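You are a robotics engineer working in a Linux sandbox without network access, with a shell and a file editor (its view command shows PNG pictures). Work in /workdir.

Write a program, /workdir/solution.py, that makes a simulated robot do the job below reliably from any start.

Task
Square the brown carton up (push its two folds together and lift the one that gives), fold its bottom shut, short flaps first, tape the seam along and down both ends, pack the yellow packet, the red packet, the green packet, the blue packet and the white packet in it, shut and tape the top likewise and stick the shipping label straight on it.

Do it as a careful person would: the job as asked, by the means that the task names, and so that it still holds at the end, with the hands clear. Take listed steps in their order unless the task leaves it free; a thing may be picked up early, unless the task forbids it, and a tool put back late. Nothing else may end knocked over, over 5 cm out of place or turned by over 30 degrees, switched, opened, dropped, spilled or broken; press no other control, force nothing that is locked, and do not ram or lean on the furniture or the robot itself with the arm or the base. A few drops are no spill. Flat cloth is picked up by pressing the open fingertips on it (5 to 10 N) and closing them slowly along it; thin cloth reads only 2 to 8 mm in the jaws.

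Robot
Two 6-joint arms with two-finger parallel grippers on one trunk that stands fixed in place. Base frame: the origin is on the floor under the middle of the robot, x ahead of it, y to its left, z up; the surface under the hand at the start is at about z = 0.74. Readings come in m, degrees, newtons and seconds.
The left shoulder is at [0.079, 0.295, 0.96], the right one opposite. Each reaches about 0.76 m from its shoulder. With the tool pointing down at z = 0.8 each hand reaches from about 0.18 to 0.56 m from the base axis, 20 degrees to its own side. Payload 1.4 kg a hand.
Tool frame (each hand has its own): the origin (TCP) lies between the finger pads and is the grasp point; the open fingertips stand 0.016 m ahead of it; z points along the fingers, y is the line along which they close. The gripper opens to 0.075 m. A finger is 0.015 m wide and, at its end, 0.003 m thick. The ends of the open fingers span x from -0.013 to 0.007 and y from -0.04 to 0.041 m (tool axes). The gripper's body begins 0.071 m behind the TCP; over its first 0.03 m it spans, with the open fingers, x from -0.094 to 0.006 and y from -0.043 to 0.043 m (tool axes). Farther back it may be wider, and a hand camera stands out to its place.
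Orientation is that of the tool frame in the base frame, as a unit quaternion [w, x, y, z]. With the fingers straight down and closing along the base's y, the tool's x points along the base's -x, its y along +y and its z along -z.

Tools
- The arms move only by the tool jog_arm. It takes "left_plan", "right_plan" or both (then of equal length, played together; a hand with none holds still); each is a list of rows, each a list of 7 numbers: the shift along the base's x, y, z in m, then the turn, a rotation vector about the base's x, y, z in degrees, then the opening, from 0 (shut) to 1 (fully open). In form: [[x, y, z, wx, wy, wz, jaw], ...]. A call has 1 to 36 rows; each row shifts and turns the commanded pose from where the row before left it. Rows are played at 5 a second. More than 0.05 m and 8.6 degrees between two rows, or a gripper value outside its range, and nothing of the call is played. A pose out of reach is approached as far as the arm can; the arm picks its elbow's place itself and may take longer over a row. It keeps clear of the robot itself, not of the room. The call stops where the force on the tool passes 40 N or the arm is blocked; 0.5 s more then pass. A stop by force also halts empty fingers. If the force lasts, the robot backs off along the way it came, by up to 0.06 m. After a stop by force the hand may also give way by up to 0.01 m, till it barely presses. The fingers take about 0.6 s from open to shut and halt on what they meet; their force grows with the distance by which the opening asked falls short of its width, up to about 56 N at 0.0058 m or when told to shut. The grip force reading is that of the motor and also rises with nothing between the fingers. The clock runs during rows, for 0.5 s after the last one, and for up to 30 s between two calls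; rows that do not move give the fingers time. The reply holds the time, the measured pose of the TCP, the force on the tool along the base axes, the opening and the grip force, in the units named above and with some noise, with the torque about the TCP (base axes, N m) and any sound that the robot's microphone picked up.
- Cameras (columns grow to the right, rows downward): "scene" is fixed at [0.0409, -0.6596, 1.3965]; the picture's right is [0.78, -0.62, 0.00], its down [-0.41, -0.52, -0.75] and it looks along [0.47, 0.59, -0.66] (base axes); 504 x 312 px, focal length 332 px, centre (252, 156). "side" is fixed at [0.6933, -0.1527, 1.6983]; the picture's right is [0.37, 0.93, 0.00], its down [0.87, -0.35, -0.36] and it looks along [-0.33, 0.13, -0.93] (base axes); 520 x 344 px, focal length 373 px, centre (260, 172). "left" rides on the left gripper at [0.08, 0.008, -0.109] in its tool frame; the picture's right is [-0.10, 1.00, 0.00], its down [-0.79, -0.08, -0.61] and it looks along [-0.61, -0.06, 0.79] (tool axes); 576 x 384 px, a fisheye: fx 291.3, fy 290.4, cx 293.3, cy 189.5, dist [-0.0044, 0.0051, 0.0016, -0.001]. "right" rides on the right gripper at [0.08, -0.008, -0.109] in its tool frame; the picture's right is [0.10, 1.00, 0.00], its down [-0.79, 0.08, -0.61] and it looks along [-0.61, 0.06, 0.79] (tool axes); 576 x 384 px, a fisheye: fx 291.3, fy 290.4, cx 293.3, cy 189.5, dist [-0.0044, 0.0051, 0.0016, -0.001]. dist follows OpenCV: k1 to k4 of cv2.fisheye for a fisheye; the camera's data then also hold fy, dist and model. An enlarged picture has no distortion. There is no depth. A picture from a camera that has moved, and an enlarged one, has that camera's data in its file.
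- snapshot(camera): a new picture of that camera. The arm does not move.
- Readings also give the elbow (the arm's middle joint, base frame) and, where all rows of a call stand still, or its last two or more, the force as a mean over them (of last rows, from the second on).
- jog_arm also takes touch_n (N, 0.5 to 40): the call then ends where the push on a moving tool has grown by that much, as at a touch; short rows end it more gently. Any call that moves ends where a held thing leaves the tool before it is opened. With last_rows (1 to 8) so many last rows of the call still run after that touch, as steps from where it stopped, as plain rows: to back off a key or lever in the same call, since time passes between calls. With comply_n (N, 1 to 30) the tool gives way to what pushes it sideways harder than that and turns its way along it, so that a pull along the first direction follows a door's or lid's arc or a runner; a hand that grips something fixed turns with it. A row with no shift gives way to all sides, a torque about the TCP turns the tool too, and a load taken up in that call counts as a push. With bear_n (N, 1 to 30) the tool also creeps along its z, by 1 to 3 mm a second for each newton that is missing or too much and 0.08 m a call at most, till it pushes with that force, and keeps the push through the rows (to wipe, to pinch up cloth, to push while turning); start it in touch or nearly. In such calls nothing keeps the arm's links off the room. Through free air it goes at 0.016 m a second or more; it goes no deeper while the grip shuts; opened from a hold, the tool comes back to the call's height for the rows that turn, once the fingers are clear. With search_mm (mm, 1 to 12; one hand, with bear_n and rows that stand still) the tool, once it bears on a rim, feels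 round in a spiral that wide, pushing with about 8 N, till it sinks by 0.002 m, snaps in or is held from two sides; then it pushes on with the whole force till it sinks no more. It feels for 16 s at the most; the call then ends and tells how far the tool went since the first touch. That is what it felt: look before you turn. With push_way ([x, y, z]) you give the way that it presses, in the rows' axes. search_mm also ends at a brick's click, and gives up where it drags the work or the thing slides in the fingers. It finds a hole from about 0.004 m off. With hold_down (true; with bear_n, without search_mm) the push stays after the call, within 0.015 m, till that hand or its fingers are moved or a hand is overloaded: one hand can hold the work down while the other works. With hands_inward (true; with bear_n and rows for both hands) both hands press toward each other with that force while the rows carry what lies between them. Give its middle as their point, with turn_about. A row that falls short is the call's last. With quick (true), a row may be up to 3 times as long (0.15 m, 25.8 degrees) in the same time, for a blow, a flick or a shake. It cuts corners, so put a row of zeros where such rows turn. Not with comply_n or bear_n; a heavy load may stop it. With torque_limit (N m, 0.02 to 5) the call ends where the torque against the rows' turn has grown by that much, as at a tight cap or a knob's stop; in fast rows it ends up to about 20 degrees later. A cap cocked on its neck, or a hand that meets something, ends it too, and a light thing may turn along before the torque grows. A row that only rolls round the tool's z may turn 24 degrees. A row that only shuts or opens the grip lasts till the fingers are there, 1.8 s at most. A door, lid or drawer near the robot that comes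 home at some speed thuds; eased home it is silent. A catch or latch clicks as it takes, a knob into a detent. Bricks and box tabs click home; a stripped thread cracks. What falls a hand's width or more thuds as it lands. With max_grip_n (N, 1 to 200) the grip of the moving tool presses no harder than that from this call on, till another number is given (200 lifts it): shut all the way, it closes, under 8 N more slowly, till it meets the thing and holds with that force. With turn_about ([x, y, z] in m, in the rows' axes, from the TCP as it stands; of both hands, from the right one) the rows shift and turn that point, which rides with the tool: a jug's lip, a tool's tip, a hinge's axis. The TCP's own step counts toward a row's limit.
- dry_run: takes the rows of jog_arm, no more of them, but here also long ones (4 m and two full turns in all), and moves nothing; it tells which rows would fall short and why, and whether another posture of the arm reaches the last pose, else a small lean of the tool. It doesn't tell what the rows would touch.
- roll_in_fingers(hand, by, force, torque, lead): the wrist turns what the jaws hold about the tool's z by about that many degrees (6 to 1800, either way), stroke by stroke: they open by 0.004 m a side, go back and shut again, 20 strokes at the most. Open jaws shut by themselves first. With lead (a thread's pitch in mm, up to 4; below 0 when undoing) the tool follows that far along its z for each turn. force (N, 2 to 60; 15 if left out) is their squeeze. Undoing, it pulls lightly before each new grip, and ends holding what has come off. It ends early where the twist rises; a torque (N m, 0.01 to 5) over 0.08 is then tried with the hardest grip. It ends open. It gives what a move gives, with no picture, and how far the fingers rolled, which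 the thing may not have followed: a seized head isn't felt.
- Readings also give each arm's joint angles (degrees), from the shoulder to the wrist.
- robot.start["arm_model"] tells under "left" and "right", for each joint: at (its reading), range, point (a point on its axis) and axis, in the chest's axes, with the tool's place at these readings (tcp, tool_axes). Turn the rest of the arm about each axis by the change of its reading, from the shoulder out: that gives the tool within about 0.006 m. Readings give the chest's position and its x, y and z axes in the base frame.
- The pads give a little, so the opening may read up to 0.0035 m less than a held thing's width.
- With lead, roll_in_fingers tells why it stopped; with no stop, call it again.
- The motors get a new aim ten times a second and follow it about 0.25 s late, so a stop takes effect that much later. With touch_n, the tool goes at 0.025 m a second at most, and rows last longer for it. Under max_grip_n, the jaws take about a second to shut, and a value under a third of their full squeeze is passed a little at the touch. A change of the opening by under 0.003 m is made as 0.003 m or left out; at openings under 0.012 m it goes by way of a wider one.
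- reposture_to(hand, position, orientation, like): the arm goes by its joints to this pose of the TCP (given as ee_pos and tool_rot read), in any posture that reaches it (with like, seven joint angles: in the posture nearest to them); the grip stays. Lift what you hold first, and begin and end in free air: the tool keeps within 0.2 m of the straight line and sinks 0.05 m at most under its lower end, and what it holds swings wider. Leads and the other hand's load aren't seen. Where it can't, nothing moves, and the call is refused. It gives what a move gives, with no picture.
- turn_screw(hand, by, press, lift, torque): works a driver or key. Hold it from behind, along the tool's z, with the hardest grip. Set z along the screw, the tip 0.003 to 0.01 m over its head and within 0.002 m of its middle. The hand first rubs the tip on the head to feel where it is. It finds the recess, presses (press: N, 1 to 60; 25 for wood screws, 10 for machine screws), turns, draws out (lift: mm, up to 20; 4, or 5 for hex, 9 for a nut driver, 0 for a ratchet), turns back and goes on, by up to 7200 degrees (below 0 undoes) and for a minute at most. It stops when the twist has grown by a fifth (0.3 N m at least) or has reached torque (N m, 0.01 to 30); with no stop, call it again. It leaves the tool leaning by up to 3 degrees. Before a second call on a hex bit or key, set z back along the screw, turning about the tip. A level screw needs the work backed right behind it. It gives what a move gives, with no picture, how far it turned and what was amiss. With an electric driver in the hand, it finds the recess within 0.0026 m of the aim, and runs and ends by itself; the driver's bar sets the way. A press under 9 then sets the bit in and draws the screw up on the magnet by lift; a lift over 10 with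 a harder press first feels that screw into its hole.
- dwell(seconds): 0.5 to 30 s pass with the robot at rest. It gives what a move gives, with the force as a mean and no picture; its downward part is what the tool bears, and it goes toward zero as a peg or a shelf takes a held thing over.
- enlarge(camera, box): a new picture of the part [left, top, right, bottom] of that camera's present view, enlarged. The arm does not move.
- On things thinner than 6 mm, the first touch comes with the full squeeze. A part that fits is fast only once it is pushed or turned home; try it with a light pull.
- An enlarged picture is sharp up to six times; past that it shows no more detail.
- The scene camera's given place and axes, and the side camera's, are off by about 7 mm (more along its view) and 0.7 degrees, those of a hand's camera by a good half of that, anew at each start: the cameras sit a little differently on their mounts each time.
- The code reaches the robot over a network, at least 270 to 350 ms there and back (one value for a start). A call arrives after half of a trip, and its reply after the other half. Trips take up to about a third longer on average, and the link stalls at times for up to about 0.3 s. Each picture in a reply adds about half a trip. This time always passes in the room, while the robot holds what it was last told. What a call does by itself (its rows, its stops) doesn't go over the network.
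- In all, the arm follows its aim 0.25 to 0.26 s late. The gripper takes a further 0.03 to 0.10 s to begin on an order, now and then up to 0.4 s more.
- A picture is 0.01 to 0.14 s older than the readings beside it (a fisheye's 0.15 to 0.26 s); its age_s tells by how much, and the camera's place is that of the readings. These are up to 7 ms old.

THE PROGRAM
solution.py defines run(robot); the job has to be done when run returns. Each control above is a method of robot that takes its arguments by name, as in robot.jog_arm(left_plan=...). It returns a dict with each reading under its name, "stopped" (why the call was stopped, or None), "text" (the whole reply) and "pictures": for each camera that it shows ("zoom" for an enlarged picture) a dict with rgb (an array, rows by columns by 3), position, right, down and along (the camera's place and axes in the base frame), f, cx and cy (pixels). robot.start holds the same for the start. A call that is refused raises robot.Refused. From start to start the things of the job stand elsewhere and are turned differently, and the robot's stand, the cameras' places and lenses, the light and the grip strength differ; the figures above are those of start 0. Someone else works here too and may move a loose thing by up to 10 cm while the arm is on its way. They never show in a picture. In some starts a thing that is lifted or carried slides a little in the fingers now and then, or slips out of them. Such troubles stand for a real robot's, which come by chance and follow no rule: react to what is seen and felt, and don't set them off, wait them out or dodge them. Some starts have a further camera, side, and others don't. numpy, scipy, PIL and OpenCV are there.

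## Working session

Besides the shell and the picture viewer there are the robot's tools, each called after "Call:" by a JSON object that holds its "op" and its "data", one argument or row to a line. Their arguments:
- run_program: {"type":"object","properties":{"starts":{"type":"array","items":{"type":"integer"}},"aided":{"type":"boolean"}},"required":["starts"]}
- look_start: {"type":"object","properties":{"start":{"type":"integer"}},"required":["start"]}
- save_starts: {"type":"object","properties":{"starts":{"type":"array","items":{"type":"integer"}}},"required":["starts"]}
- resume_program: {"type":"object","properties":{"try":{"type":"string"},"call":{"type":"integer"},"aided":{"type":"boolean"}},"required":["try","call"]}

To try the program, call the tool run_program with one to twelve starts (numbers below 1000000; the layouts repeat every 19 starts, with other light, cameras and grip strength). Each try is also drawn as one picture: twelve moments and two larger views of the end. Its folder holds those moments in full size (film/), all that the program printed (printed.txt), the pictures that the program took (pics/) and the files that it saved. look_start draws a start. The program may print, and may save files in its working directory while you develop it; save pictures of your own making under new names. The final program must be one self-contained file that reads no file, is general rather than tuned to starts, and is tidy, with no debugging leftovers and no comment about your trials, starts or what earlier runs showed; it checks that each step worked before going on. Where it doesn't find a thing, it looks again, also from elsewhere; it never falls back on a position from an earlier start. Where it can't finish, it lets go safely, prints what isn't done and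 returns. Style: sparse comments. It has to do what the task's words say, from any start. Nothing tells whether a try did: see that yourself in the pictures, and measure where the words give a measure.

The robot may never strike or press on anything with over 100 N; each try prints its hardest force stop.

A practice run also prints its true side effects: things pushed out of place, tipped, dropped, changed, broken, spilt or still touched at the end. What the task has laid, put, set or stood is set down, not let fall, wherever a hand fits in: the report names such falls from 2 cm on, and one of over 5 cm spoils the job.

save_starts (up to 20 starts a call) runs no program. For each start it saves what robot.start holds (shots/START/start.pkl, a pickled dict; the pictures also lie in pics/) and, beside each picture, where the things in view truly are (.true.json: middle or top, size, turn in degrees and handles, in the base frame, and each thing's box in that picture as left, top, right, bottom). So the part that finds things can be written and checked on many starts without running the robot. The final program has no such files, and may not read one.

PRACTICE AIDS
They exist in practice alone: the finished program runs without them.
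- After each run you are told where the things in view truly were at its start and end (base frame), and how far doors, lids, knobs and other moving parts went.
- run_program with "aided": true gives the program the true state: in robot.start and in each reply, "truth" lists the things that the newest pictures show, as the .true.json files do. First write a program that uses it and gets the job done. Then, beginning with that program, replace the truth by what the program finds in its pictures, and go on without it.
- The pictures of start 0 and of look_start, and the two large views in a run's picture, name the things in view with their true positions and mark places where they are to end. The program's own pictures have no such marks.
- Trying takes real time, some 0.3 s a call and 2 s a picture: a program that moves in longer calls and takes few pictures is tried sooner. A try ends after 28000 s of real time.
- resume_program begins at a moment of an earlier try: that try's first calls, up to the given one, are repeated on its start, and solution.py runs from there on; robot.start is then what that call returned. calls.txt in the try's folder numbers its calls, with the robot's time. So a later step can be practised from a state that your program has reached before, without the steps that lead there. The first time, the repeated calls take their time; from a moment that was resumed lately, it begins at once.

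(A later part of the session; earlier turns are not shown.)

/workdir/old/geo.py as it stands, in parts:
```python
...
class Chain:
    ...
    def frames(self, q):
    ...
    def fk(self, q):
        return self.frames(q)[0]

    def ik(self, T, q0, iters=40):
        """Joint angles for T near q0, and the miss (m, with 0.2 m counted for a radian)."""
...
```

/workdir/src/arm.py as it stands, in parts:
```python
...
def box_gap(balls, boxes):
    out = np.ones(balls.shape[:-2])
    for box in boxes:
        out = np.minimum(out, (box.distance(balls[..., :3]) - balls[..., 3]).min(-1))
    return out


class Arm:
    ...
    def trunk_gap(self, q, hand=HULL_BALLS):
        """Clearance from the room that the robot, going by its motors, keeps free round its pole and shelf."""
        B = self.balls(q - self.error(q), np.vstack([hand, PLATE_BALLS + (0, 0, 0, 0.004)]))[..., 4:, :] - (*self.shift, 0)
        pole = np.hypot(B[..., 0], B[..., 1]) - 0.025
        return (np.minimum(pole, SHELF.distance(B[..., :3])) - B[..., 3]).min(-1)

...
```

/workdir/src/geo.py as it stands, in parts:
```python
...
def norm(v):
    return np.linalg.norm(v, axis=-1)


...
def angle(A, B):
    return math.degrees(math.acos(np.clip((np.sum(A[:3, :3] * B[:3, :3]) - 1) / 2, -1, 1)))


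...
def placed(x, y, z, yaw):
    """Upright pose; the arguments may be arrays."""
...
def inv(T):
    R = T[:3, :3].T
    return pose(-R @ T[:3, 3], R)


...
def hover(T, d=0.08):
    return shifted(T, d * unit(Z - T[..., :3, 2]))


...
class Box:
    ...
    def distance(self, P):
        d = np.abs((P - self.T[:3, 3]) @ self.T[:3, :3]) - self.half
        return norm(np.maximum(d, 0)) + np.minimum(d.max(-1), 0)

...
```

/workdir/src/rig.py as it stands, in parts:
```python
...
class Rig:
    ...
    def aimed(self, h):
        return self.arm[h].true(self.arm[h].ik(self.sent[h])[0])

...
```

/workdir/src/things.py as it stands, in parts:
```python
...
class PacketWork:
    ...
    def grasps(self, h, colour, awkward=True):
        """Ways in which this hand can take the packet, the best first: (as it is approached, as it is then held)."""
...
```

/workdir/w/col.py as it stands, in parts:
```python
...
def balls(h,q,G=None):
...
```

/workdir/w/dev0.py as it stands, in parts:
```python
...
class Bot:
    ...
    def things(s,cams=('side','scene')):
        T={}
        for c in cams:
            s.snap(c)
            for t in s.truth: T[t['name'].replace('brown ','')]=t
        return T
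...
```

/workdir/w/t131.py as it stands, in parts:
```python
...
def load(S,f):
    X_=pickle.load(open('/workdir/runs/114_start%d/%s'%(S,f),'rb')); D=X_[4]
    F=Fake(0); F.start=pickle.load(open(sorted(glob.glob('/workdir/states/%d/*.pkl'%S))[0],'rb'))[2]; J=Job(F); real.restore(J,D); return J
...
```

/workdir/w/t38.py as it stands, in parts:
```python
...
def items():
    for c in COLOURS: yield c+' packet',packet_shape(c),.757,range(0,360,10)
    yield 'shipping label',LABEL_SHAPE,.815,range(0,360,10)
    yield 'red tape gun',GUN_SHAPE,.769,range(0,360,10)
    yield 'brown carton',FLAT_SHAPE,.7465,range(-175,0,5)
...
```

```bash
cd /workdir; sed -n 1,260p src/carton.py; grep -n 'leant' runs/114_*/log.txt runs/106_*/log.txt | cut -c1-250 | head -20
```

```text
from room import *

# ---------------------------------------------------------------- working the carton
# In the carton's frame x runs along the seam to the right, y away from the robot.

def first_that_fits(options, ease, enough, what):
    """The first option with enough ease, else the easiest one."""
    tried = []
    for option in options:
        tried.append((ease(option), option))
        if tried[-1][0] >= enough:
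            return option
    best, option = max(tried, key=lambda t: t[0], default=(-1, None))
    require(best > 1, f'there is no room to {what}')
    return option


def leaning(tilt, lean=0, camera=-Y):
    """Fingers down, tilted toward +x and leaned toward +y."""
    return rot(X, lean) @ tool(-Z + X * tan(tilt), camera)


class Squaring:
    """One hand's poses at its fold of the lying carton; s runs from the left fold toward the right one."""

    def __init__(self, h, carton, across, lean):
        self.frame = carton.at(TABLE) @ pose((-0.1325 - 0.0855 * sin(carton.shear), across, 0))
        self.left, self.lean, self.opened = h == 'left', lean, 90 - carton.shear
        self.slide = 0.012 + 0.085 * sin(max(carton.shear, 0)) ** 2

    def pose(self, s, z, tilt):
        lean = self.lean * (min(1, (80 - tilt) / 60) if self.lean > 0 else max(0, tilt - 20) / 46)
        return self.frame @ tip(vec(s, 0, z), rot(Y, -tilt) @ leaning(0, lean))

    def beside(self, z):
        if self.left:
            return self.pose(0, z, 25)
        return self.pose(0.268 + 0.17 * cos(self.opened), z + max(0.17 * sin(self.opened) - 0.012, 0), 10 * (self.opened < 20))

    def pushing(self, up, force):
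        """Both fingers lean left, to meet the lower wall at the left fold and the upper one at the right: else the carton locks."""
        if self.left:
            return Press(self.pose(0, 0, 25), self.frame[:3, 0] * 0.8 * force - Z * 4)
        return Press(self.pose(0.243 + 0.17 * cos(up), 0.001 + 0.168 * sin(up), np.interp(up, (20, 60), (10, 0))), -self.frame[:3, 0] * force)

    def bending(self, up, force=0, out=0.0):
        s, inward = np.interp(up, (60, 85), (0.008, self.slide)), self.frame[:3, :3] @ vec(1, 0, 0.3)
        if self.left:
            return Press(self.pose(s, 0.025, np.interp(up, (60, 85, 130), (30, 50, 66))), inward * force)
        foot, length = s + 0.247 + (0.007 - 0.025 * cos(up)) / sin(up), np.interp(up, (60, 90), (0.165, 0.145))
        return Press(self.pose(foot + length * cos(up) + out, length * sin(up), 0), -inward * force)

    def leaving(self):
        if self.left:
            return [self.bending(125).T, self.bending(110).T, self.pose(self.slide - 0.045, 0.06, 50)]
        return [self.bending(100).T, self.bending(85, 0, 0.02).T, shifted(self.bending(85, 0, 0.09).T, Z * 0.03)]

    def path(self):
        work = [self.pushing(up, 0) for up in (0, 30, 60) if up > self.opened - 8] + [self.bending(up) for up in (60, 85, 100, 120, 135)]
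        return [self.beside(0.07), self.beside(0), *(press.T for press in work), *self.leaving()]


def raising(carton, spot):
    """The left hand's way in to the upper flap of the lying carton, and from there till it stands on the spot."""
    start, end = apply(carton.at(TABLE), Y * carton.deep), apply(spot.at(TABLE), -Y * HALF_SHORT)
    hinge = vec(0, -carton.deep - HALF_HIGH, 0.175)
    hold = hinge + (-0.045, -0.068, 0)
    pinch = pose(hold, tool(level(30), level(120)))

    def tipped(up):
        """An open tube that is drawn to the left by its far wall, while on one edge, loses its lean toward lying flat."""
        k, aside = min(up / 75, 1), 0 if carton.floored else np.interp(up, (30, 70, 75, 85), (0, 0.032, 0.032, 0))
        return placed(*(start + k * (end - start) + aside * level(spot.yaw)), carton.yaw + k * k * (spot.yaw - carton.yaw)) @ pose(R=rot(X, -up))

    entry = tipped(0) @ about(hold, X, -12) @ pinch
    lift = [tipped(up) @ about(hinge, X, up / 6 - 15) @ pinch for up in range(0, 91, 5)]
    return [backed(entry, 0.09), entry], lift


def clasp(carton, h, style, out=0.0, up=0.0):
    """A hand at an end wall: the left with shut fingers, the right with two points."""
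    frame = carton.at(TABLE + up + (carton.deep + 0.004 if carton.standing else 0.08))
    if h == 'left':
        return frame @ tip(-X * (0.124 + out), leaning(35 - style[0], style[1], level(-90 - style[2])))
    R = leaning(style[0] - 8, style[1] / 2, -X)
    return frame @ pose(X * (0.121 + out) - R @ vec(0.006, 0, 0.016), R)


def flipping(carton, h):
    """Presses of one pad on an end wall: the way in, and the lift and swing over the far flap."""
    s, frame = SIDE[h], carton.at(0)

    def pad(point, lean, out=0.0, force=0.0):
        R, spot = leaning(-30 * s, lean), point + s * X * (HALF_LONG + out)
        T = pose(spot - 0.014 * R[:, 2] - 0.0375 * s * np.sign(R[0, 1]) * R[:, 1], R)
        return Press(frame @ T, frame[:3, :3] @ vec(-s, 0, 0.1) * force, apply(frame, spot))

    y = -0.069 - 0.004 * s
    low, high = vec(0, y, TABLE + 0.144), vec(0, y, TABLE + 0.226)
    swing = [vec(0, y + 0.212 * sin(a), TABLE + 0.002 + 0.212 * cos(a)) for a in np.linspace(5, 43, 9)]
    return ([pad(low + (0, -0.02, 0.05), 45, 0.035), pad(low, 45, 0.02), pad(low, 45, 0.004)],
            [pad(low + k * (high - low), 45 - 20 * k, 0, 5.5) for k in np.linspace(0, 1, 11)] + [pad(p, 25, 0, 5.5) for p in swing])


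def corner(carton, side, up, back=0.0):
    """The left hand at the left corner of the near (-1) or far (1) flap."""
    hinge = vec(0, side * 0.0865, -0.002)
    R = leaning(62 if side < 0 else 46, 0, -X)
    return backed(carton.rim() @ about(hinge, X, side * up) @ pose(hinge + (-0.097, 0, 0.062), R), back)


def between(a, b, s):
    return replace(a, x=a.x + s * (b.x - a.x), y=a.y + s * (b.y - a.y), yaw=a.yaw + s * (b.yaw - a.yaw))


def apart(a, b):
    return math.hypot(a.x - b.x, a.y - b.y) + 0.002 * abs(a.yaw - b.yaw)


def outline_of(carton):
    return np.vstack(carton.shape()[0][1])


class CartonWork:
    def __init__(self, rig, room):
        self.rig, self.room = rig, room

    def squaring(self, h, carton, ignore=()):
        """How easily this hand squares the carton, and the way that suits it."""
        best = -1, None
        for lean, across in itertools.product((0, 8, -8, 15, -15, 22, 30), (0.03, 0.005, -0.02)):
            way = Squaring(h, carton, across, lean)
            best = max(best, (self.rig.ease(h, way.path(), 0, ('carton', *ignore)), way), key=lambda tried: tried[0])
            if best[0] >= 8:
                break
        return best

    def squaring_ease(self, carton, ignore=()):
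        """The carton rises as it opens, so it must not reach under the robot's shelf; once open it must be in the left hand's reach."""
        off_shelf = 1000 * (outline_of(carton)[:, 0].min() - 0.155)
        opened = Carton(*apply(carton.at(0), X * 0.045)[:2], carton.yaw)
        reach = self.rig.arm['left'].ik(np.array([clasp(opened, 'left', (0, lean, 25)) for lean in (0, 12, 24)]))[1].max()
        ease = min(off_shelf, reach)
        return min(ease, *(1.4 * self.squaring(h, carton, ignore)[0] for h in HANDS)) if ease > 0 else -1

    def fingertips(self):
        """From the left fingertip to the right one: along the carton and up."""
        left, right = (apply(self.rig.tool(h), FINGERTIP) for h in HANDS)
        return ((right - left) @ self.room.carton.at(0)[:3, :3])[::2]

    def push_open(self, ways):
        """Pushes the folds together and lifts the right one as it gives."""
        rig, opened = self.rig, ways[0].opened
        rig.move_both([[way.beside(-0.003) for way in ways]], step=0.004, hold=1)
        require(apply(rig.tool('left'), FINGERTIP)[2] < TABLE + 0.005, 'a fingertip came down on the carton')

        def push(*stages, **options):
            rig.move_both([[way.pushing(*stage) for way in ways] for stage in stages], **options)

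        for force in (13, 17, 21) if opened < 8 else (8,):
            push((opened - 3, 0), (opened - 3, 5), (opened + 6, 6), (opened + 6, force), step=0.005, hold=2)
            push(*zip(np.linspace(opened + 9, 62, 9), np.linspace(force - 2, 4, 9)), step=0.008, hold=1)
            if norm(self.fingertips()) < 0.375:
                return
            push((30, 8), (10, 7), (1, 7), step=0.012)
        raise Trouble('the carton does not give')

    def bend_over(self, ways, start):
        """Card springs back, so the walls are pushed well past square."""
        rig, ups = self.rig, [up for up in (60, 70, 85, 100, 110, 120, 135) if up > start - 10]
        rig.move_both([[way.bending(up, 3 + up / 60) for way in ways] for up in ups], step=0.01, hold=1)
        for force in (7, 9, 11):
            if self.fingertips().sum() > 0.257:
                rig.move_both([[way.bending(135, force) for way in ways]], step=0.006, hold=1)

    def square(self):
        rig, room = self.rig, self.room
        for turn in range(5):
            front = room.carton.at(0) @ pose(-X * 0.0855 * sin(room.carton.shear))
            room.guesses = [replace(room.carton, shear=shear, **dict(zip('xy', apply(front, X * 0.0855 * sin(shear)))))
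                            for shear in (room.carton.shear, FLAT_SHEAR, 70, 45, 20, 0)]
            carton = room.see_carton(HANDS, ['shear'])
            if carton.shear < 5 + 2 * turn:
                return
            if carton.shear > 80:
                carton = self.place_for(self.squaring_ease, carton, (carton.yaw, -80, -90), 'square it')
            ways = [self.squaring(h, carton)[1] for h in HANDS]
            require(all(ways), 'there is no room to square the carton')
            rig.travel_both([way.beside(0.07) for way in ways], (0, 0))
            rig.move_both([[way.beside(0.012) for way in ways]], step=0.015)
            if ways[0].opened < 55:
                self.push_open(ways)
            self.bend_over(ways, ways[0].opened)
            rig.move_both([[way.bending(up, 1) for way in ways] for up in (120, 100, 85)], step=0.014)
            self.bend_over(ways, 95)
            rig.move_both(list(zip(*(way.leaving() for way in ways))), step=0.012)
            x, y, _ = apply(ways[0].frame, X * (ways[0].slide + 0.14) - Y * 0.03)
            room.put_carton(replace(carton, x=x, y=y, shear=0))
        raise Trouble('the carton does not stay square')

    def room_round(self, carton, ignore=()):
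        """Ease for the room that the carton has from things and from the table's edge."""
        points = outline_of(carton)
        return 500 * min(carton.x - self.room.edge - 0.06, *(box.distance(points).min() for box in self.rig.boxes(('carton', *ignore))))

    def clasping(self, h, course):
        styles = [(tilt, lean, twist) for twist in (0, 25, 50) for lean in (0, 12, 24) for tilt in (0, 8, 16, 24)]
        return first_that_fits(styles, lambda style: self.rig.ease(
            h, [clasp(course[0], h, style, 0.034, 0.05)] + [clasp(c, h, style) for c in course], STROKE * (h == 'right'), ['carton']),
            6, 'slide the carton')

    def drag(self, course):
        """Two fingertips on the flat carton take it along."""
        rig = self.rig

        def finger(h, carton, a, w, z=0.0):
            return rig.arm[h].nearest(carton.at(TABLE + 0.008 + z) @ tip(vec(SIDE[h] * a, w, 0), leaning(-20 * SIDE[h])), keep=8)

        def ease(h, spot):
            return rig.ease(h, [finger(h, carton, *spot, z) for carton in (course[0], course[-1]) for z in (0, 0.05)], 0, ['carton'])

        spots = {h: first_that_fits(grid((0.11, 0.16, 0.06), (0.03, 0, 0.07)), lambda spot: ease(h, spot), 7, 'drag the carton') for h in HANDS}

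        def both(carton, z=0.0, force=0):
            return [Press(finger(h, carton, *spots[h], z), -Z * force) for h in HANDS]

        rig.travel_both([press.T for press in both(course[0], 0.05)], (0, 0))
        rig.move_both([both(course[0], 0.012), both(course[0], 0, 7)], step=0.008, hold=1)
        self.room.put_carton(course[-1])
        rig.move_both([both(carton, 0, 7) for carton in course], step=0.01, hold=1)
        rig.move_both([both(course[-1], 0.005), both(course[-1], 0.05)], step=0.015)

    def slide(self, course):
        rig, carton, target = self.rig, course[0], course[-1]
        style = {h: self.clasping(h, course) for h in HANDS}

        def both(c, *more):
            return [clasp(c, h, style[h], *more) for h in HANDS]

        rig.travel_both(both(carton, 0.034, 0.05), (0, STROKE))
        rig.move_both([both(carton, 0.029), both(carton, 0.014)])
        rig.move_both([both(carton)], step=0.008)
        self.room.put_carton(target)
        rig.move_both([both(c) for c in course], step=0.015, hold=1)
        rig.move_both([both(target, 0.029), both(target, 0.034, 0.04)], step=0.02)

    def best_place(self, ease, wish, yaws, what, ignore=()):
        """A place with ample ease(carton), as near to the wish as can be, or the present one if none is much better."""
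        carton = self.room.carton
        places = [replace(carton, x=x, y=y, yaw=yaw) for x, y, yaw in grid(np.arange(0.33, 0.5, 0.015), np.arange(-0.28, -0.09, 0.02), yaws)]
        places.sort(key=lambda c: apart(c, wish))

        def worth(place):
            if place is carton:
                return 2 * ease(carton) - 1
            room = self.room_round(place, ignore)
            return min(room, ease(place)) if room > 1 else -1

        return first_that_fits([carton] + places[:300], worth, 10, what)

runs/114_start57/log.txt:73:   >> 1073s ['the left forearm leant on something, up to 22 N']
runs/114_start57/log.txt:74:   >> 1077s ['the left forearm leant on something, up to 20 N']
runs/114_start57/log.txt:75:   >> 1078s ['the left forearm leant on something, up to 11 N']
runs/114_start57/log.txt:76:   >> 1080s ['the left forearm leant on something, up to 11 N']
runs/114_start57/log.txt:77:   >> 1082s ['the left forearm leant on something, up to 10 N']
runs/114_start57/log.txt:78:   >> 1084s ['the left forearm leant on something, up to 11 N']
runs/114_start57/log.txt:79:   >> 1086s ['the left forearm leant on something, up to 11 N']
runs/114_start72/log.txt:66:   >> 1043s ['the left forearm leant on something, up to 28 N']
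runs/114_start72/log.txt:67:   >> 1045s ['the left forearm leant on something, up to 23 N']
runs/114_start72/log.txt:68:   >> 1047s ['the left forearm leant on something, up to 24 N']
runs/106_start56/log.txt:21:   >> 465s ['the left forearm leant on something, up to 4 N']
```

```bash
cd /workdir; sed -n 260,330p src/carton.py; echo ------; sed -n 58,84p runs/114_start57/log.txt | cut -c1-220; echo -----; sed -n 56,74p runs/114_start72/log.txt | cut -c1-220; ls runs/114_start72 | head -50; cat w/real.py
```

```text
    def place_for(self, ease, wish, yaws, what):
        """Slides the carton to the best place, if need be."""
        for turn in range(4):
            carton = self.room.carton
            target = carton if ease(carton) > max(5 - 2 * turn, 1) else self.best_place(ease, wish, yaws, what)
            if target is carton:
                return carton
            (self.drag if carton.shear > 80 else self.slide)([between(carton, target, s) for s in np.linspace(0, 1, 12)])
            self.room.see_carton()
        raise Trouble(f'the carton is in no place to {what}')

    def stand_up(self, spot):
        rig, room = self.rig, self.room

        def ease(carton):
            if apart(carton, replace(spot, yaw=carton.yaw)) > 0.14:
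                return -1
            entry, lift = raising(carton, spot)
            arms = [rig.arm[h].balls(rig.arm[h].ik(T)[0]) for h, T in zip(HANDS, (entry[0], PARK['right']))]
            return min(rig.ease('left', entry + lift[::3], 0.04, ['carton']), 1000 * gap(*arms) - 28)

        for _ in range(4):
            if room.carton.standing:
                return
            carton = self.place_for(ease, room.carton, range(-100, -49, 10), 'stand it up')
            entry, lift = raising(carton, spot)
            rig.park('right')
            rig.travel('left', entry[0], 0.042)
            rig.move('left', entry[1], step=0.015)
            room.guesses = [replace(carton, x=spot.x, y=spot.y, yaw=spot.yaw, standing=True)]
            room.guesses += [between(carton, spot, s) for s in (0, 0.5, 1)]
            if rig.grip('left', 0, 25, hold=6) > 0.0012:
                rig.move('left', lift, step=0.015, hold=1)
                room.put_carton(room.guesses[0])
            rig.grip('left', 0.034, hold=4)
            T = rig.tool('left')
            rig.move('left', rig.arm['left'].nearest(shifted(backed(T, 0.04), Z * 0.05 * room.carton.standing)), step=0.012)
            room.see_carton(HANDS, ['shear'] * (not carton.floored))
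        raise Trouble('the carton does not stand')

    def squeeze(self, along):
        """How far the carton keeps the two hands from where they are sent."""
        return sum(SIDE[h] * (self.rig.read(h) - self.rig.sent[h])[:3, 3] @ along for h in HANDS)

    def swing_over(self, carton):
        """Lifts the carton by its near corners, so that it swings round, and lays it down; True if it stayed in the hands."""
        rig, along = self.rig, carton.at(0)[:3, 0]
        way_in, swing = (list(zip(*part)) for part in zip(*(flipping(carton, h) for h in HANDS)))
        rig.travel_both([press.T for press in way_in[0]], (STROKE, STROKE))
        rig.move_both(way_in[1:], step=0.012)
        for first, last in ((0, 1), (1, 7), (7, 11), (11, 15), (15, 20)):
            rig.move_both(swing[first:last], step=0.012 if first else 0.006, turn=4, hold=1)
            held = self.squeeze(along) > 0.016
            if not held:
                break
        rig.move_both([[shifted(press.T, SIDE[h] * along * out + Z * up) for h, press in zip(HANDS, swing[last - 1])]
                       for out, up in ((0.004, 0), (0.025, 0.005), (0.035, 0.06 * (last > 15)))], step=0.012)
        return held

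    def flip(self, wish):
        """Lays the carton over, away from the robot, so that its open end faces the robot."""
        rig, room = self.rig, self.room

        def laid(carton, beyond=0.08):
            x, y, _ = apply(carton.at(0), Y * beyond)
            return Carton(x, y, carton.yaw, floored=True)

        def ease(carton):
            if abs(carton.yaw + 78) > 16:
                return -1
------
   now (0.436 -0.176 -40 sh0 SF e0 n0 f0) err[ 3 -3  1] dyaw1.0 tilt90 bB=90 bW=92 lB=90 lW=88
== step 9 packing the yellow packet call 483 t897
  #487 see yellow True [0.328 0.109] err[0 1 0] dyaw0.7
!! TROUBLE packing the yellow packet : stopped in row 3 (right hand): the held thing left the tool; the commanded pose is now the measured one ['pack:86', 'pack:194', 'pick:95', 'move:116', 'play:112'] call 492
   t919 l p[0.268 0.472 1.   ] e[0. 0. 0.] er0.0 F[-0.7 -0.2 -1.6] o0.0750 g0 q[-35   6  94  79  91 -35]
   t919 r p[0.328 0.081 0.813] e[0. 0. 0.] er0.0 F[-0.9 -1.6 -1. ] o0.0339 g0 q[ 54  43  84  37  77 -37]
  #515 fit True q0.86 (0.436 -0.174 -41 sh0 SF e4 n2 f4) err[ 4 -1  1] dyaw0.0 tilt90 bW=92 rB=90 rW=88 cpu0.2
  #528 see yellow True [0.334 0.039] err[2 1 0] dyaw0.0
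  #538 see yellow True [0.332 0.036] err[ 0 -2  0] dyaw-0.1
!! TROUBLE packing the yellow packet : stopped in row 3 (left hand): the held thing left the tool; the commanded pose is now the measured one ['pack:86', 'pack:191', 'move:130', 'pick:95', 'move:116', 'play:112'] call 54
   t1009 l p[0.335 0.048 0.813] e[0. 0. 0.] er0.0 F[-0.2 -0.1 -1. ] o0.0374 g0 q[ 37  23 120  20  65 -54]
   t1009 r p[ 0.271 -0.469  0.999] e[0. 0. 0.] er0.0 F[ 0.4 -0.9 -0.1] o0.0750 g0 q[-34   6  94  80  90 -33]
  #570 fit True q0.93 (0.440 -0.175 -41 sh0 SF e7 n-0 f3) err[ 8 -3  1] dyaw-0.2 tilt90 bB=90 bW=92 lB=90 lW=88 rW=88 cpu0.2
  #589 see yellow True [0.338 0.044] err[2 0 0] dyaw0.7
  #598 see yellow True [0.337 0.042] err[ 1 -2  0] dyaw-0.3
   >> 1073s ['the left forearm leant on something, up to 22 N']
   >> 1077s ['the left forearm leant on something, up to 20 N']
   >> 1078s ['the left forearm leant on something, up to 11 N']
   >> 1080s ['the left forearm leant on something, up to 11 N']
   >> 1082s ['the left forearm leant on something, up to 10 N']
   >> 1084s ['the left forearm leant on something, up to 11 N']
   >> 1086s ['the left forearm leant on something, up to 11 N']
   likeness 0.91 ('left', 'yellow') [24.  0.  8.]
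  #625 see yellow True [0.334 0.068] err[-1  2  0] dyaw0.1
   likeness 0.60 ('right', 'yellow') [-24.   0.   9.]
   coloured 0.47
   now (0.440 -0.175 -41 sh0 SF e7 n-0 f3) err[-14   6   1] dyaw-4.2 tilt90 bW=92 lW=88 rB=90 rW=88
-----
   on_top lit 0.98
   now (0.497 -0.147 -67 sh0 LF e0 n0 f0) err[ 6 -2  0] dyaw0.1 tilt180 bB=90 bW=92 fB=90 lB=90 lW=88 rB=90 rW=88
== step 8 standing it on its bottom call 491 t954
  #516 fit True q0.80 (0.432 -0.170 -39 sh0 SF e0 n0 f0) err[3 2 1] dyaw1.1 tilt90 bW=92 fB=90 lB=90 lW=88 rW=88 cpu0.1
   on_top tape 0.00
   on_top lit 0.01
   now (0.432 -0.170 -39 sh0 SF e0 n0 f0) err[3 2 1] dyaw1.1 tilt90 bW=92 lB=90 lW=88 rW=88
== step 9 packing the yellow packet call 519 t1010
  #523 see yellow True [0.251 0.196] err[3 1 0] dyaw0.5
   likeness 0.55 ('left', 'yellow') [0. 0. 8.]
   >> 1043s ['the left forearm leant on something, up to 28 N']
   >> 1045s ['the left forearm leant on something, up to 23 N']
   >> 1047s ['the left forearm leant on something, up to 24 N']
  #538 see yellow True [ 0.323 -0.019] err[1 1 0] dyaw0.9
  #554 see yellow True [ 0.324 -0.019] err[2 1 0] dyaw0.2
!! TROUBLE packing the yellow packet : the yellow packet has moved ['pack:86', 'pack:194', 'pick:83', 'require:27'] call 554
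   t1079 l p[0.274 0.464 0.997] e[ 4. -6. -3.] er0.6 F[ 0.3  0.8 -0.5] o0.0724 g0 q[-32   7  94  79  90 -31]
   t1079 r p[ 0.249 -0.079  0.902] e[-0.  0. -1.] er1.3 F[0.6 2.3 0. ] o0.0749 g0 q[ 68 -25 162  -8 104 -61]
  #569 fit True q0.88 (0.443 -0.180 -40 sh0 SF e6 n1 f5) err[ 7 -1  1] dyaw-0.1 tilt90 bB=90 bW=92 lB=90 lW=88 cpu0.2
calls.txt
film.png
fit1011.jpg
fit118.jpg
fit241.jpg
fit263.jpg
fit278.jpg
fit290.jpg
fit314.jpg
fit339.jpg
fit362.jpg
fit362.pkl
fit377.jpg
fit440.jpg
fit467.jpg
fit488.jpg
fit516.jpg
fit569.jpg
fit788.jpg
fit810.jpg
fit828.jpg
fit851.jpg
fit851.pkl
fit872.jpg
fit941.jpg
fit982.jpg
log.txt
printed.txt
see1033.pkl
see124.pkl
see141.pkl
see155.pkl
see176.pkl
see203.pkl
see383.pkl
see523.pkl
see538.pkl
see573.pkl
see594.pkl
see615.pkl
see642.pkl
see669.pkl
see696.pkl
see723.pkl
see744.pkl
see759.pkl
see878.pkl
solution.py
step_0.jpg
step_1.jpg
"""dev harness: runs the job's steps on the simulator, logs belief against truth, saves states for resume"""
from hz import *
import job as jobm, room as roomm, traceback
from job import *
S=os.getcwd().split('start')[-1]
PARTS=lambda J:dict(job=J,rig=J.rig,room=J.room,eyes=J.room.eyes,carton=J.carton,packets=J.packets,tape=J.tape,label=J.label)
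REFS=('robot','rig','room','eyes','packets','tape','label')
def dump(J): return {k:{a:b for a,b in o.__dict__.items() if a not in REFS and a!='views' and not(k=='job' and a=='carton') and not callable(b)} for k,o in PARTS(J).items()}
def restore(J,D):
    D['job'].setdefault('sealed',False)
    for k,o in PARTS(J).items(): o.__dict__.update(D[k])
def fresh(r,since=8): return {k:t for k,t in r.truth.items() if t['at']>=r.time-since}
def cartonerr(r,c,since=8):
    T=fresh(r,since); P=c.plates().mean(1)[::3]; d=[]; s=''
    for k,t in T.items():
        if k=='brown carton' or (k.startswith('brown carton') and k.endswith('wall')):
            e=P-vec(*t['centre']); d.append(e[norm(e).argmin()])
    if d: s+='err%s'%(1000*np.mean(d,0)).round().astype(int)
    if 'brown carton' in T: s+=' dyaw%.1f tilt%s'%(wrap(c.yaw-T['brown carton']['yaw'],180),T['brown carton'].get('tilt'))
    return s+' '+' '.join('%s=%d'%(k[13:].replace(' flap','').replace(' bottom','B').replace(' top','T').replace(' wall','W').replace('ight','').replace('eft','').replace('ront','').replace('ack',''),round(t['now'])) for k,t in sorted(T.items()) if k.startswith('brown carton ') and 'now' in t and abs(t['now'])>2)
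def cs(c): return '(%.3f %.3f %.0f sh%.0f %s%s e%.0f n%.0f f%.0f)'%(c.x,c.y,c.yaw,c.shear,'S' if c.standing else 'L','F' if c.floored else '',c.ends,c.near,c.far)
NAMES={'gun':'red tape gun','label':'shipping label',**{c:c+' packet' for c in COLOURS}}
def thingerr(r,name,T,since=8):
    t=fresh(r,since).get(NAMES[name])
    return 'err%s dyaw%.1f'%((1000*(T[:3,3]-vec(*t['centre']))).round().astype(int),wrap(heading(T[:,0])-t['yaw'],180))+(' tilt%s'%t['tilt'] if t.get('tilt') else '') if t else 'no truth'
def overlay(p,shape):
    im=p.rgb.copy(); im[p.hidden]=im[p.hidden]//2
    for _,polys in shape:
        for q in polys: cv2.polylines(im,[np.rint(np.clip(p.project(q),-3000,3000)*16).astype(np.int32)],True,(0,255,0),1,cv2.LINE_AA,4)
    return im[...,::-1]
def bare(pics):
    import copy; out=[copy.copy(p) for p in pics]
    for p in out: p.colours=None
    return out
def spy(J,r):
    R=J.room; fc=R.fit_carton; po=R.pick_out
    if not hasattr(roomm,'fit0'): roomm.fit0=roomm.fit
    def rfit(*a,**k): v=roomm.fit0(*a,**k); R.quality=v[1]; return v
    roomm.fit=rfit
    def fit_carton(pictures,guesses,*a,**k):
        t0=time.process_time(); ok=fc(pictures,guesses,*a,**k); c=R.carton
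        print('  #%d fit %s q%.2f'%(r.n,ok,R.quality),cs(c),cartonerr(r,c,60 if len(pictures)>4 else 12),'cpu%.1f'%(time.process_time()-t0))
        cv2.imwrite('fit%d.jpg'%r.n,np.hstack([overlay(p,c.shape()) for p in pictures[-3:]]))
        pickle.dump((bare(pictures),guesses,a,k,dump(J),fresh(r,12)),open('fit%d.pkl'%r.n,'wb'))
        return ok
    def pick_out(name,pictures,*a,**k):
        ok=po(name,pictures,*a,**k)
        print('  #%d see %s %s'%(r.n,name,ok),R.where[name][:2,3].round(3) if ok else '',thingerr(r,name,R.where[name],90 if len(pictures)>4 else 8) if ok else '')
        if len(pictures)<5: pickle.dump((bare(pictures),name,a,k,dump(J),fresh(r,12)),open('see%d.pkl'%r.n,'wb'))
        return ok
    R.fit_carton,R.pick_out=fit_carton,pick_out
    import things as th
    if not hasattr(th,'fit0'): th.fit0=th.fit
    def fit(*a,**k):
        v=th.fit0(*a,**k)
        if len(a[2])==3: print('   fit3',np.round(v[0],3),'q%.2f'%v[1])
        return v
    th.fit=fit
    if not hasattr(th,'co0'): th.co0=th.coloured
    P=J.packets; pf=P.print_in_fingers
    def print_in_fingers(*a):
        v=pf(*a)
        if a: print('   likeness %.2f'%(v@P.as_taken).max(),P.held[:2],(1000*P.held[2][:3,3]).round())
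        return v
    P.print_in_fingers=print_in_fingers
    def coloured(*a): v=th.co0(*a); print('   coloured %.2f'%v); return v
    th.coloured=coloured
    st=R.seam_taped
    def seam_taped(): v=st(); print('   seam',v,len(R.views)); return v
    R.seam_taped=seam_taped
    ot=R.on_top
    def on_top(*a): v=ot(*a); print('   on_top',a[0],'%.2f'%v); return v
    R.on_top=on_top; R.__dict__.setdefault('views',[])
    tp=J.tape; sg=tp.sight; sk=tp.stroke
    def sight(*a):
        try: sg(*a)
        finally: d=tp.grasp@inv(TAPING); print('   sight droop %.1f'%np.degrees(-logr(d[:3,:3])[1]),'shift',(1000*(tp.grasp-TAPING)[:3,3]).round(1))
    def stroke(name,*a,**k): v=sk(name,*a,**k); roller(J,name+' ['+v+']'); return v
    tp.sight,tp.stroke=sight,stroke
def glance(r,tag):
    ims=[snap(r,c).rgb for c in r.cams]; cv2.imwrite('step_%s.jpg'%tag,np.hstack([i[:312] for i in ims])[...,::-1])
def nearstate(t):
    f=min(glob.glob('/workdir/states/%s/*.pkl'%S),key=lambda f:abs(float(f.split('/')[-1][:-4])-t)); print('state',f,t); return f
def roller(J,tag=''):
    rig=J.rig; G=inv(J.room.carton.rim())@rig.tool('right')@inv(J.tape.grasp); p=apply(G,ROLLER)*1000; F=rig.force('right')@J.room.carton.rim()[:3,:3]
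    print('      roller %s a%.0f w%.0f z%.0f lean%.0f side%.0f yaw%.0f F%s tq%s o%.4f'%(tag,*p,np.degrees(np.arctan2(G[0,0],-G[2,0])),np.degrees(np.arcsin(G[2,2])),np.degrees(np.arcsin(G[0,2])),F.round(),(vec(*rig.reply['right_wrist_torque'])@J.room.carton.rim()[:3,:3]).round(2),rig.opening('right')))
def begin(robot,limit=5400):
    r=Shim(robot,limit); os.makedirs('/workdir/states/'+S,exist_ok=True)
    if 'arm_model' in r.start and r.time<1: r.first=dict(r.start); J=Job(r); k=0
    else:
        if 'time_s' not in r.start: raise SystemExit('no time in start')
        k,r.n,r.first,D=pickle.load(open(nearstate(r.time),'rb')); r.start=r.first; J=Job(r); restore(J,D)
    r.cams=[c for c in('side','scene') if c in r.first['pictures']]
    spy(J,r); return r,J,k
def mark(r,J,k,tag=''):
    J.rig.call('dwell',seconds=.5)
    pickle.dump((k,r.n,r.first,dump(J)),open('/workdir/states/%s/%.1f.pkl'%(S,r.time),'wb')); print('== step %d %s call %d t%.0f'%(k,tag,r.n,r.time))
def go(robot,upto=99,tries=1,hook=None):
    r,J,k0=begin(robot)
    if hook: hook(r,J)
    steps=J.steps()
    for k in range(k0,min(upto+1,len(steps))):
        what,step,*a=steps[k]
        if k>k0: mark(r,J,k,what)
        left=[tries(k) if callable(tries) else tries]
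        def logged(f):
            def g(*a):
                if left[0]<=0: raise Trouble('no tries left')
                try: f(*a)
                except Trouble as e:
                    left[0]-=1
                    print('!! TROUBLE',what,':',e,[l.name+':%d'%l.lineno for l in traceback.extract_tb(e.__traceback__)[1:]],'call',r.n); glance(r,'trouble%d'%r.n)
                    for h in HANDS: show(J.rig,h)
                    raise
            return g
        jobm.print=lambda *a:None
        ok=J.attempt(what,logged(step),*a,mend=logged(J.recover))
        glance(r,k)
        if J.room.carton and k>2: print('   now',cs(J.room.carton),cartonerr(r,J.room.carton,3))
        if k==0 and ok: R=J.room; print('   edge %.3f right %.3f wood %.3f leaflet'%(R.edge,R.right_edge,R.wood),J.rig.things['leaflet'][0].T[:2,3].round(2),'agree',R.eyes.agreeing.astype(int)); pickle.dump(dump(J),open('/workdir/states/survey%d.pkl'%(int(S)%19),'wb'))
        if not ok: print('STOPPED at step',k); return r,J
    mark(r,J,k+1,'end'); return r,J
def chatty(r,J,truth=True):
    p=J.rig.play
    def play(paths,*a,**k):
        try: return p(paths,*a,**k)
        finally:
            s=''
            for h in paths:
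                T=J.rig.tool(h); e=(J.rig.read(h)-J.rig.sent[h])[:3,3]*1000
                s+=' %s%s e%s %.0f° F%s'%(h[0],apply(T,FINGERTIP).round(3),e.round().astype(int),angle(J.rig.read(h),J.rig.sent[h]),J.rig.force(h).round().astype(int))
            if truth and (len(paths)>1 or truth>1): snap(r,r.cams[0]); s+=' '+' '.join(x for x in cartonerr(r,J.room.carton,.1).split() if '=' in x or 'tilt' in x)
            print('    #%d'%r.n,s)
    J.rig.play=play
```

```bash
cd /workdir; sed -n 522,540p runs/114_start72/calls.txt | cut -c1-260; ls runs/114_start72 | tail -30; cat w/t131.py; sed -n 1,60p w/hz.py
```

```text
522 1025.0 s dwell
523 1025.4 s snapshot
524 1028.1 s jog_arm
525 1032.2 s jog_arm
526 1033.6 s dwell
527 1034.0 s snapshot
528 1035.6 s jog_arm
529 1038.6 s jog_arm
530 1040.1 s dwell
531 1040.6 s snapshot
532 1043.3 s jog_arm
533 1045.3 s jog_arm
534 1046.6 s jog_arm
535 1050.5 s jog_arm
536 1056.9 s jog_arm
537 1058.3 s dwell
538 1058.7 s snapshot
539 1063.0 s jog_arm
540 1064.4 s dwell
see594.pkl
see615.pkl
see642.pkl
see669.pkl
see696.pkl
see723.pkl
see744.pkl
see759.pkl
see878.pkl
solution.py
step_0.jpg
step_1.jpg
step_10.jpg
step_11.jpg
step_12.jpg
step_13.jpg
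step_14.jpg
step_15.jpg
step_16.jpg
step_17.jpg
step_18.jpg
step_2.jpg
step_3.jpg
step_4.jpg
step_5.jpg
step_6.jpg
step_7.jpg
step_8.jpg
step_9.jpg
step_trouble554.jpg
from t110 import *
def load(S,f):
    X_=pickle.load(open('/workdir/runs/114_start%d/%s'%(S,f),'rb')); D=X_[4]
    F=Fake(0); F.start=pickle.load(open(sorted(glob.glob('/workdir/states/%d/*.pkl'%S))[0],'rb'))[2]; J=Job(F); real.restore(J,D); return J
if __name__=='__main__':
    J=load(64,'see671.pkl'); R=J.room; rig=J.rig; rig.things.pop('white',None); tp=J.tape
    print(J.spot,R.where['label'][:3,3],R.where['gun'][:3,3],rig.things['leaflet'][0].T[:3,3])
    c0=replace(R.carton,ends=60)
    for x,y,yaw in((.442,-.175,-41),(.427,-.175,-47),(.42,-.16,-45),(.405,-.16,-45),(.405,-.18,-40),(.39,-.16,-40),(.42,-.18,-40),(.42,-.18,-45),(.405,-.18,-45),(.39,-.18,-40)):
        c=replace(c0,x=x,y=y,yaw=yaw); path=[tp.roller(c,*row) for row in sum(STROKES.values(),[])[::2]]
        q,m=rig.arm['right'].ik(np.array([p.T for p in path]))
        print(x,y,yaw,'apart %.3f'%apart(c,J.spot),'joint %.1f'%m.min(),'right %.1f'%rig.ease('right',path,.022,['carton','gun',*COLOURS],gun_load(TAPING).balls),'noleaf %.1f'%rig.ease('right',path,.022,['carton','gun','leaflet',*COLOURS],gun_load(TAPING).balls),'steady %.1f'%rig.ease('left',[tp.steady(c)],0,['carton']),'fold %.1f'%J.carton.ease(c),'round %.1f'%J.carton.room_round(c))
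from dv import *
from sight import *
class Shim:
    """robot with watchdog, call counter and the newest truth"""
    def __init__(s,robot,limit):
        sys.stdout=open('log.txt','w',buffering=1); dog.start(limit,200)
        s._r=robot; s.Refused=robot.Refused; s.start=dict(robot.start); s.n=0; s.truth={}; s.time=s.start.get('time_s',0); s.note(s.start)
    def note(s,r):
        s.time=r.get('time_s',s.time)
        for t in r.get('truth') or []: s.truth[t['name']]=dict(t,at=s.time)
    def __getattr__(s,n):
        a=getattr(s._r,n)
        def f(**kw):
            dog.pet(); r=a(**kw); dog.pet(); s.n+=1; s.note(r)
            if n not in('snapshot','enlarge'):
                extra=[l[:200] for l in r['text'].split('\n') if l and l.replace('rip','').strip(', ')!='heard:' and not l.startswith(('stops so far','stopped in','left_','right_','time_s','chest','left joints allow','right joints allow'))]
                if extra: print('   >> %.0fs'%s.time,extra)
            return r
        return f
OFF0={'left':vec(-.2,.3,-.3,.9,.1,-.2),'right':vec(-.6,.2,0,.4,-1.2,2.8)}
def rig0(robot,limit=900):
    r=Shim(robot,limit); S=pickle.load(open('/workdir/shots/0/start.pkl','rb'))
    if 'left_ee_pos' not in r.start: r.start=r.dwell(seconds=.5)
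    r.start.setdefault('arm_model',S['arm_model']); r.start.setdefault('chest position',S['chest position'])
    rig=Rig(r)
    for h in HANDS: rig.correct(h,OFF0[h],0*X)
    return r,rig
def show(rig,h,tag=''):
    T=rig.tool(h); e=(rig.read(h)-rig.sent[h])[:3,3]*1000
    print('  %s t%.0f %s p%s e%s er%.1f F%s o%.4f g%.0f q%s'%(tag,rig.reply['time_s'],h[0],T[:3,3].round(3),e.round(),angle(rig.read(h),rig.sent[h]),rig.force(h),rig.opening(h),rig.reply[h+'_finger_force'],rig.joints(h).round().astype(int)))
def snap(r,cam,name=None):
    p=r.snapshot(camera=cam)['pictures'][cam]
    if name: cv2.imwrite(name+'.png',p['rgb'][...,::-1])
    return Picture(cam,p)
def zoomat(r,cam,P,rad,name):
    c=snap(r,cam); uv=c.project(np.asarray(P,float)); k=rad/norm(P-c.T[:3,3])*c.f[0]
    p=r.enlarge(camera=cam,box=[int(b) for b in(max(0,uv[0]-k*1.5),max(0,uv[1]-k),min(c.w,uv[0]+k*1.5),min(c.h,uv[1]+k))])['pictures']['zoom']
    cv2.imwrite(name+'.png',p['rgb'][...,::-1])
def tell(r,word,cams=('side','scene')):
    for c in cams: snap(r,c)
    for k,t in r.truth.items():
        if any(w in k for w in word.split('|')) and t['at']>r.time-3: print('    ',{a:b for a,b in t.items() if a not in('box','at')})
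```

```bash
cd /workdir/w; ls ../runs/114_start57/see*; cat > t132.py <<'E'
from t131 import *
def rep(J,h,T,tag):
    rig=J.rig; arm=rig.arm[h]; q,m=arm.ik(T); B=arm.balls(q)
    print(tag,'q',q.round(),'m %.1f'%m,'tcp',T[:3,3].round(3),'z',T[:3,2].round(2),'x',T[:3,0].round(2),'trunk %.3f'%arm.trunk_gap(q),'self %.3f'%gap(B[:3],B[15:]),'fore-cam %.3f'%gap(B[6:13],B[-3:]),'hous-cam %.3f'%gap(B[13:15],B[-3:]))
    print('   pts',arm.frames(q)[1][2:5].round(3).tolist(),'offset',arm.offset.round(1))
    print('   ',{n:round(float(box_gap(B[:15],b)),3) for n,b in rig.things.items()},'shelf',(SHELF.distance(B[:,:3])-B[:,3]).round(3)[6:])
J=load(72,'see523.pkl'); R=J.room
g=inv(R.where['yellow'])@J.rig.arm['left'].fk(J.rig.aimed('left')); print(g.round(3))
G=J.packets.grasps('left','yellow'); k=np.argmin([angle(a,g)+100*norm((inv(R.where['yellow'])@hover(R.where['yellow']@a)-g)[:3,3]) for a,b in G]); print(k,G[k][0].round(3))
J2=load(72,'see538.pkl'); P=J2.room.where['yellow']
for f in(0,180): rep(J,'left',P@placed(0,0,0,f)@G[k][1],'72 set'); rep(J,'left',hover(P@placed(0,0,0,f)@G[k][1],.05),'72 hover')
J=load(57,'see598.pkl'); R=J.room
g=inv(R.where['yellow'])@J.rig.arm['left'].fk(J.rig.aimed('left')); print(g.round(3))
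G=J.packets.grasps('left','yellow'); k=np.argmin([angle(a,g)+100*norm((inv(R.where['yellow'])@hover(R.where['yellow']@a)-g)[:3,3]) for a,b in G]); print(k,G[k][0].round(3))
rep(J,'left',R.where['yellow']@G[k][0],'57 pick'); rep(J,'left',hover(R.where['yellow']@G[k][0],.05),'57 hov')
E
python3 t132.py; sed -n 596,612p ../runs/114_start57/calls.txt; grep -n -A6 'def hover' ../src/geo.py
```

```text
../runs/114_start57/see1053.pkl
../runs/114_start57/see122.pkl
../runs/114_start57/see145.pkl
../runs/114_start57/see171.pkl
../runs/114_start57/see353.pkl
../runs/114_start57/see487.pkl
../runs/114_start57/see538.pkl
../runs/114_start57/see598.pkl
../runs/114_start57/see625.pkl
../runs/114_start57/see652.pkl
../runs/114_start57/see679.pkl
../runs/114_start57/see700.pkl
../runs/114_start57/see715.pkl
../runs/114_start57/see736.pkl
../runs/114_start57/see757.pkl
../runs/114_start57/see784.pkl
../runs/114_start57/see811.pkl
../runs/114_start57/see924.pkl
[[-1.     0.008  0.     0.005]
 [ 0.008  1.    -0.001  0.001]
 [-0.    -0.001 -1.     0.088]
 [ 0.     0.     0.     1.   ]]
0 [[-1.     0.     0.     0.   ]
 [ 0.     1.     0.     0.   ]
 [ 0.     0.    -1.     0.008]
 [ 0.     0.     0.     1.   ]]
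72 set q [ 45.  43.  97.  40.  90. 106.] m 10.5 tcp [ 0.323 -0.019  0.765] z [ 0.  0. -1.] x [-0.49 -0.87  0.  ] trunk 0.100 self 0.258 fore-cam 0.086 hous-cam 0.032
   pts [[0.202, 0.163, 1.156], [0.345, 0.019, 1.005], [0.345, 0.019, 0.931]] offset [-0.6  0.1  0.2 -0.9 -2.3 -1.5]
    {'leaflet': 0.311, 'label': 0.146, 'blue': 0.136, 'red': 0.138, 'carton': -0.015, 'yellow': 0.195, 'green': 0.127, 'white': 0.203, 'gun': 0.525} shelf [0.253 0.232 0.215 0.201 0.192 0.187 0.188 0.181 0.155 0.15  0.146 0.138 0.116 0.16  0.143 0.186 0.147 0.149 0.14  0.126 0.102]
72 hover q [ 45.  37.  94.  48.  90. 106.] m 10.5 tcp [ 0.323 -0.019  0.815] z [ 0.  0. -1.] x [-0.49 -0.87  0.  ] trunk 0.116 self 0.252 fore-cam 0.086 hous-cam 0.032
   pts [[0.187, 0.177, 1.173], [0.345, 0.019, 1.055], [0.345, 0.019, 0.981]] offset [-0.6  0.1  0.2 -0.9 -2.3 -1.5]
    {'leaflet': 0.334, 'label': 0.181, 'blue': 0.182, 'red': 0.184, 'carton': 0.02, 'yellow': 0.207, 'green': 0.176, 'white': 0.238, 'gun': 0.539} shelf [0.269 0.252 0.239 0.229 0.222 0.22  0.222 0.201 0.177 0.15  0.146 0.138 0.118 0.161 0.144 0.187 0.157 0.167 0.154 0.141 0.119]
72 set q [ 56.  49.  86.  45.  90. -63.] m 42.0 tcp [ 0.323 -0.019  0.765] z [ 0.  0. -1.] x [0.49 0.87 0.  ] trunk 0.072 self 0.274 fore-cam 0.086 hous-cam 0.032
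   pts [[0.182, 0.122, 1.136], [0.302, -0.058, 1.005], [0.302, -0.058, 0.931]] offset [-0.6  0.1  0.2 -0.9 -2.3 -1.5]
    {'leaflet': 0.32, 'label': 0.205, 'blue': 0.184, 'red': 0.168, 'carton': -0.029, 'yellow': 0.208, 'green': 0.169, 'white': 0.273, 'gun': 0.453} shelf [0.231 0.212 0.194 0.18  0.168 0.16  0.156 0.135 0.115 0.15  0.138 0.119 0.14  0.097 0.118 0.074 0.104 0.108 0.159 0.174 0.184]
72 hover q [ 56.  44.  83.  53.  90. -63.] m 33.7 tcp [ 0.323 -0.019  0.815] z [ 0.  0. -1.] x [0.49 0.87 0.  ] trunk 0.074 self 0.263 fore-cam 0.086 hous-cam 0.032
   pts [[0.173, 0.136, 1.153], [0.302, -0.058, 1.055], [0.302, -0.058, 0.981]] offset [-0.6  0.1  0.2 -0.9 -2.3 -1.5]
    {'leaflet': 0.345, 'label': 0.233, 'blue': 0.222, 'red': 0.208, 'carton': 0.016, 'yellow': 0.208, 'green': 0.209, 'white': 0.301, 'gun': 0.469} shelf [0.248 0.233 0.221 0.21  0.202 0.197 0.195 0.16  0.143 0.15  0.138 0.119 0.142 0.098 0.12  0.076 0.117 0.131 0.172 0.186 0.195]
[[ 1.     0.018  0.001  0.026]
 [ 0.018 -1.     0.002  0.   ]
 [ 0.001 -0.002 -1.     0.088]
 [ 0.     0.     0.     1.   ]]
0 [[ 1.     0.     0.     0.024]
 [ 0.    -1.     0.     0.   ]
 [ 0.     0.    -1.     0.008]
 [ 0.     0.     0.     1.   ]]
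57 pick q [ 46.  40. 103.  37.  90. -52.] m 51.7 tcp [0.34  0.066 0.765] z [ 0.  0. -1.] x [0.13 0.99 0.  ] trunk 0.110 self 0.228 fore-cam 0.086 hous-cam 0.032
   pts [[0.198, 0.162, 1.166], [0.335, 0.022, 1.005], [0.335, 0.022, 0.931]] offset [-0.2  0.4  0.2  0.6 -0.1 -0.6]
    {'leaflet': 0.327, 'label': 0.221, 'blue': 0.207, 'red': 0.168, 'carton': 0.013, 'green': 0.153, 'white': 0.296, 'gun': 0.376, 'yellow': 0.12} shelf [0.262 0.24  0.219 0.203 0.19  0.182 0.18  0.171 0.145 0.167 0.158 0.143 0.167 0.118 0.163 0.113 0.137 0.139 0.169 0.173 0.17 ]
57 hov q [ 46.  34. 100.  46.  90. -52.] m 42.7 tcp [0.34  0.066 0.815] z [ 0.  0. -1.] x [0.13 0.99 0.  ] trunk 0.111 self 0.214 fore-cam 0.086 hous-cam 0.032
   pts [[0.182, 0.178, 1.183], [0.335, 0.022, 1.055], [0.335, 0.022, 0.981]] offset [-0.2  0.4  0.2  0.6 -0.1 -0.6]
    {'leaflet': 0.352, 'label': 0.247, 'blue': 0.242, 'red': 0.195, 'carton': 0.036, 'green': 0.196, 'white': 0.323, 'gun': 0.395, 'yellow': 0.17} shelf [0.278 0.26  0.244 0.231 0.221 0.216 0.215 0.192 0.169 0.167 0.158 0.143 0.168 0.119 0.164 0.115 0.147 0.158 0.181 0.185 0.182]
596 1068.6 s snapshot
597 1070.1 s dwell
598 1070.4 s snapshot
599 1073.1 s jog_arm
600 1077.2 s jog_arm
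601 1078.5 s dwell
602 1078.8 s snapshot
603 1080.3 s dwell
604 1080.6 s snapshot
605 1082.1 s dwell
606 1082.5 s snapshot
607 1083.9 s dwell
608 1084.3 s snapshot
609 1085.9 s jog_arm
610 1087.6 s jog_arm
611 1089.0 s dwell
612 1089.3 s snapshot
121:def hover(T, d=0.08):
122-    return shifted(T, d * unit(Z - T[..., :3, 2]))
123-
124-
125-def tool(z, x):
126-    """Orientation with the fingers along z and the camera side as near to x as can be."""
127-    z = unit(z)
```

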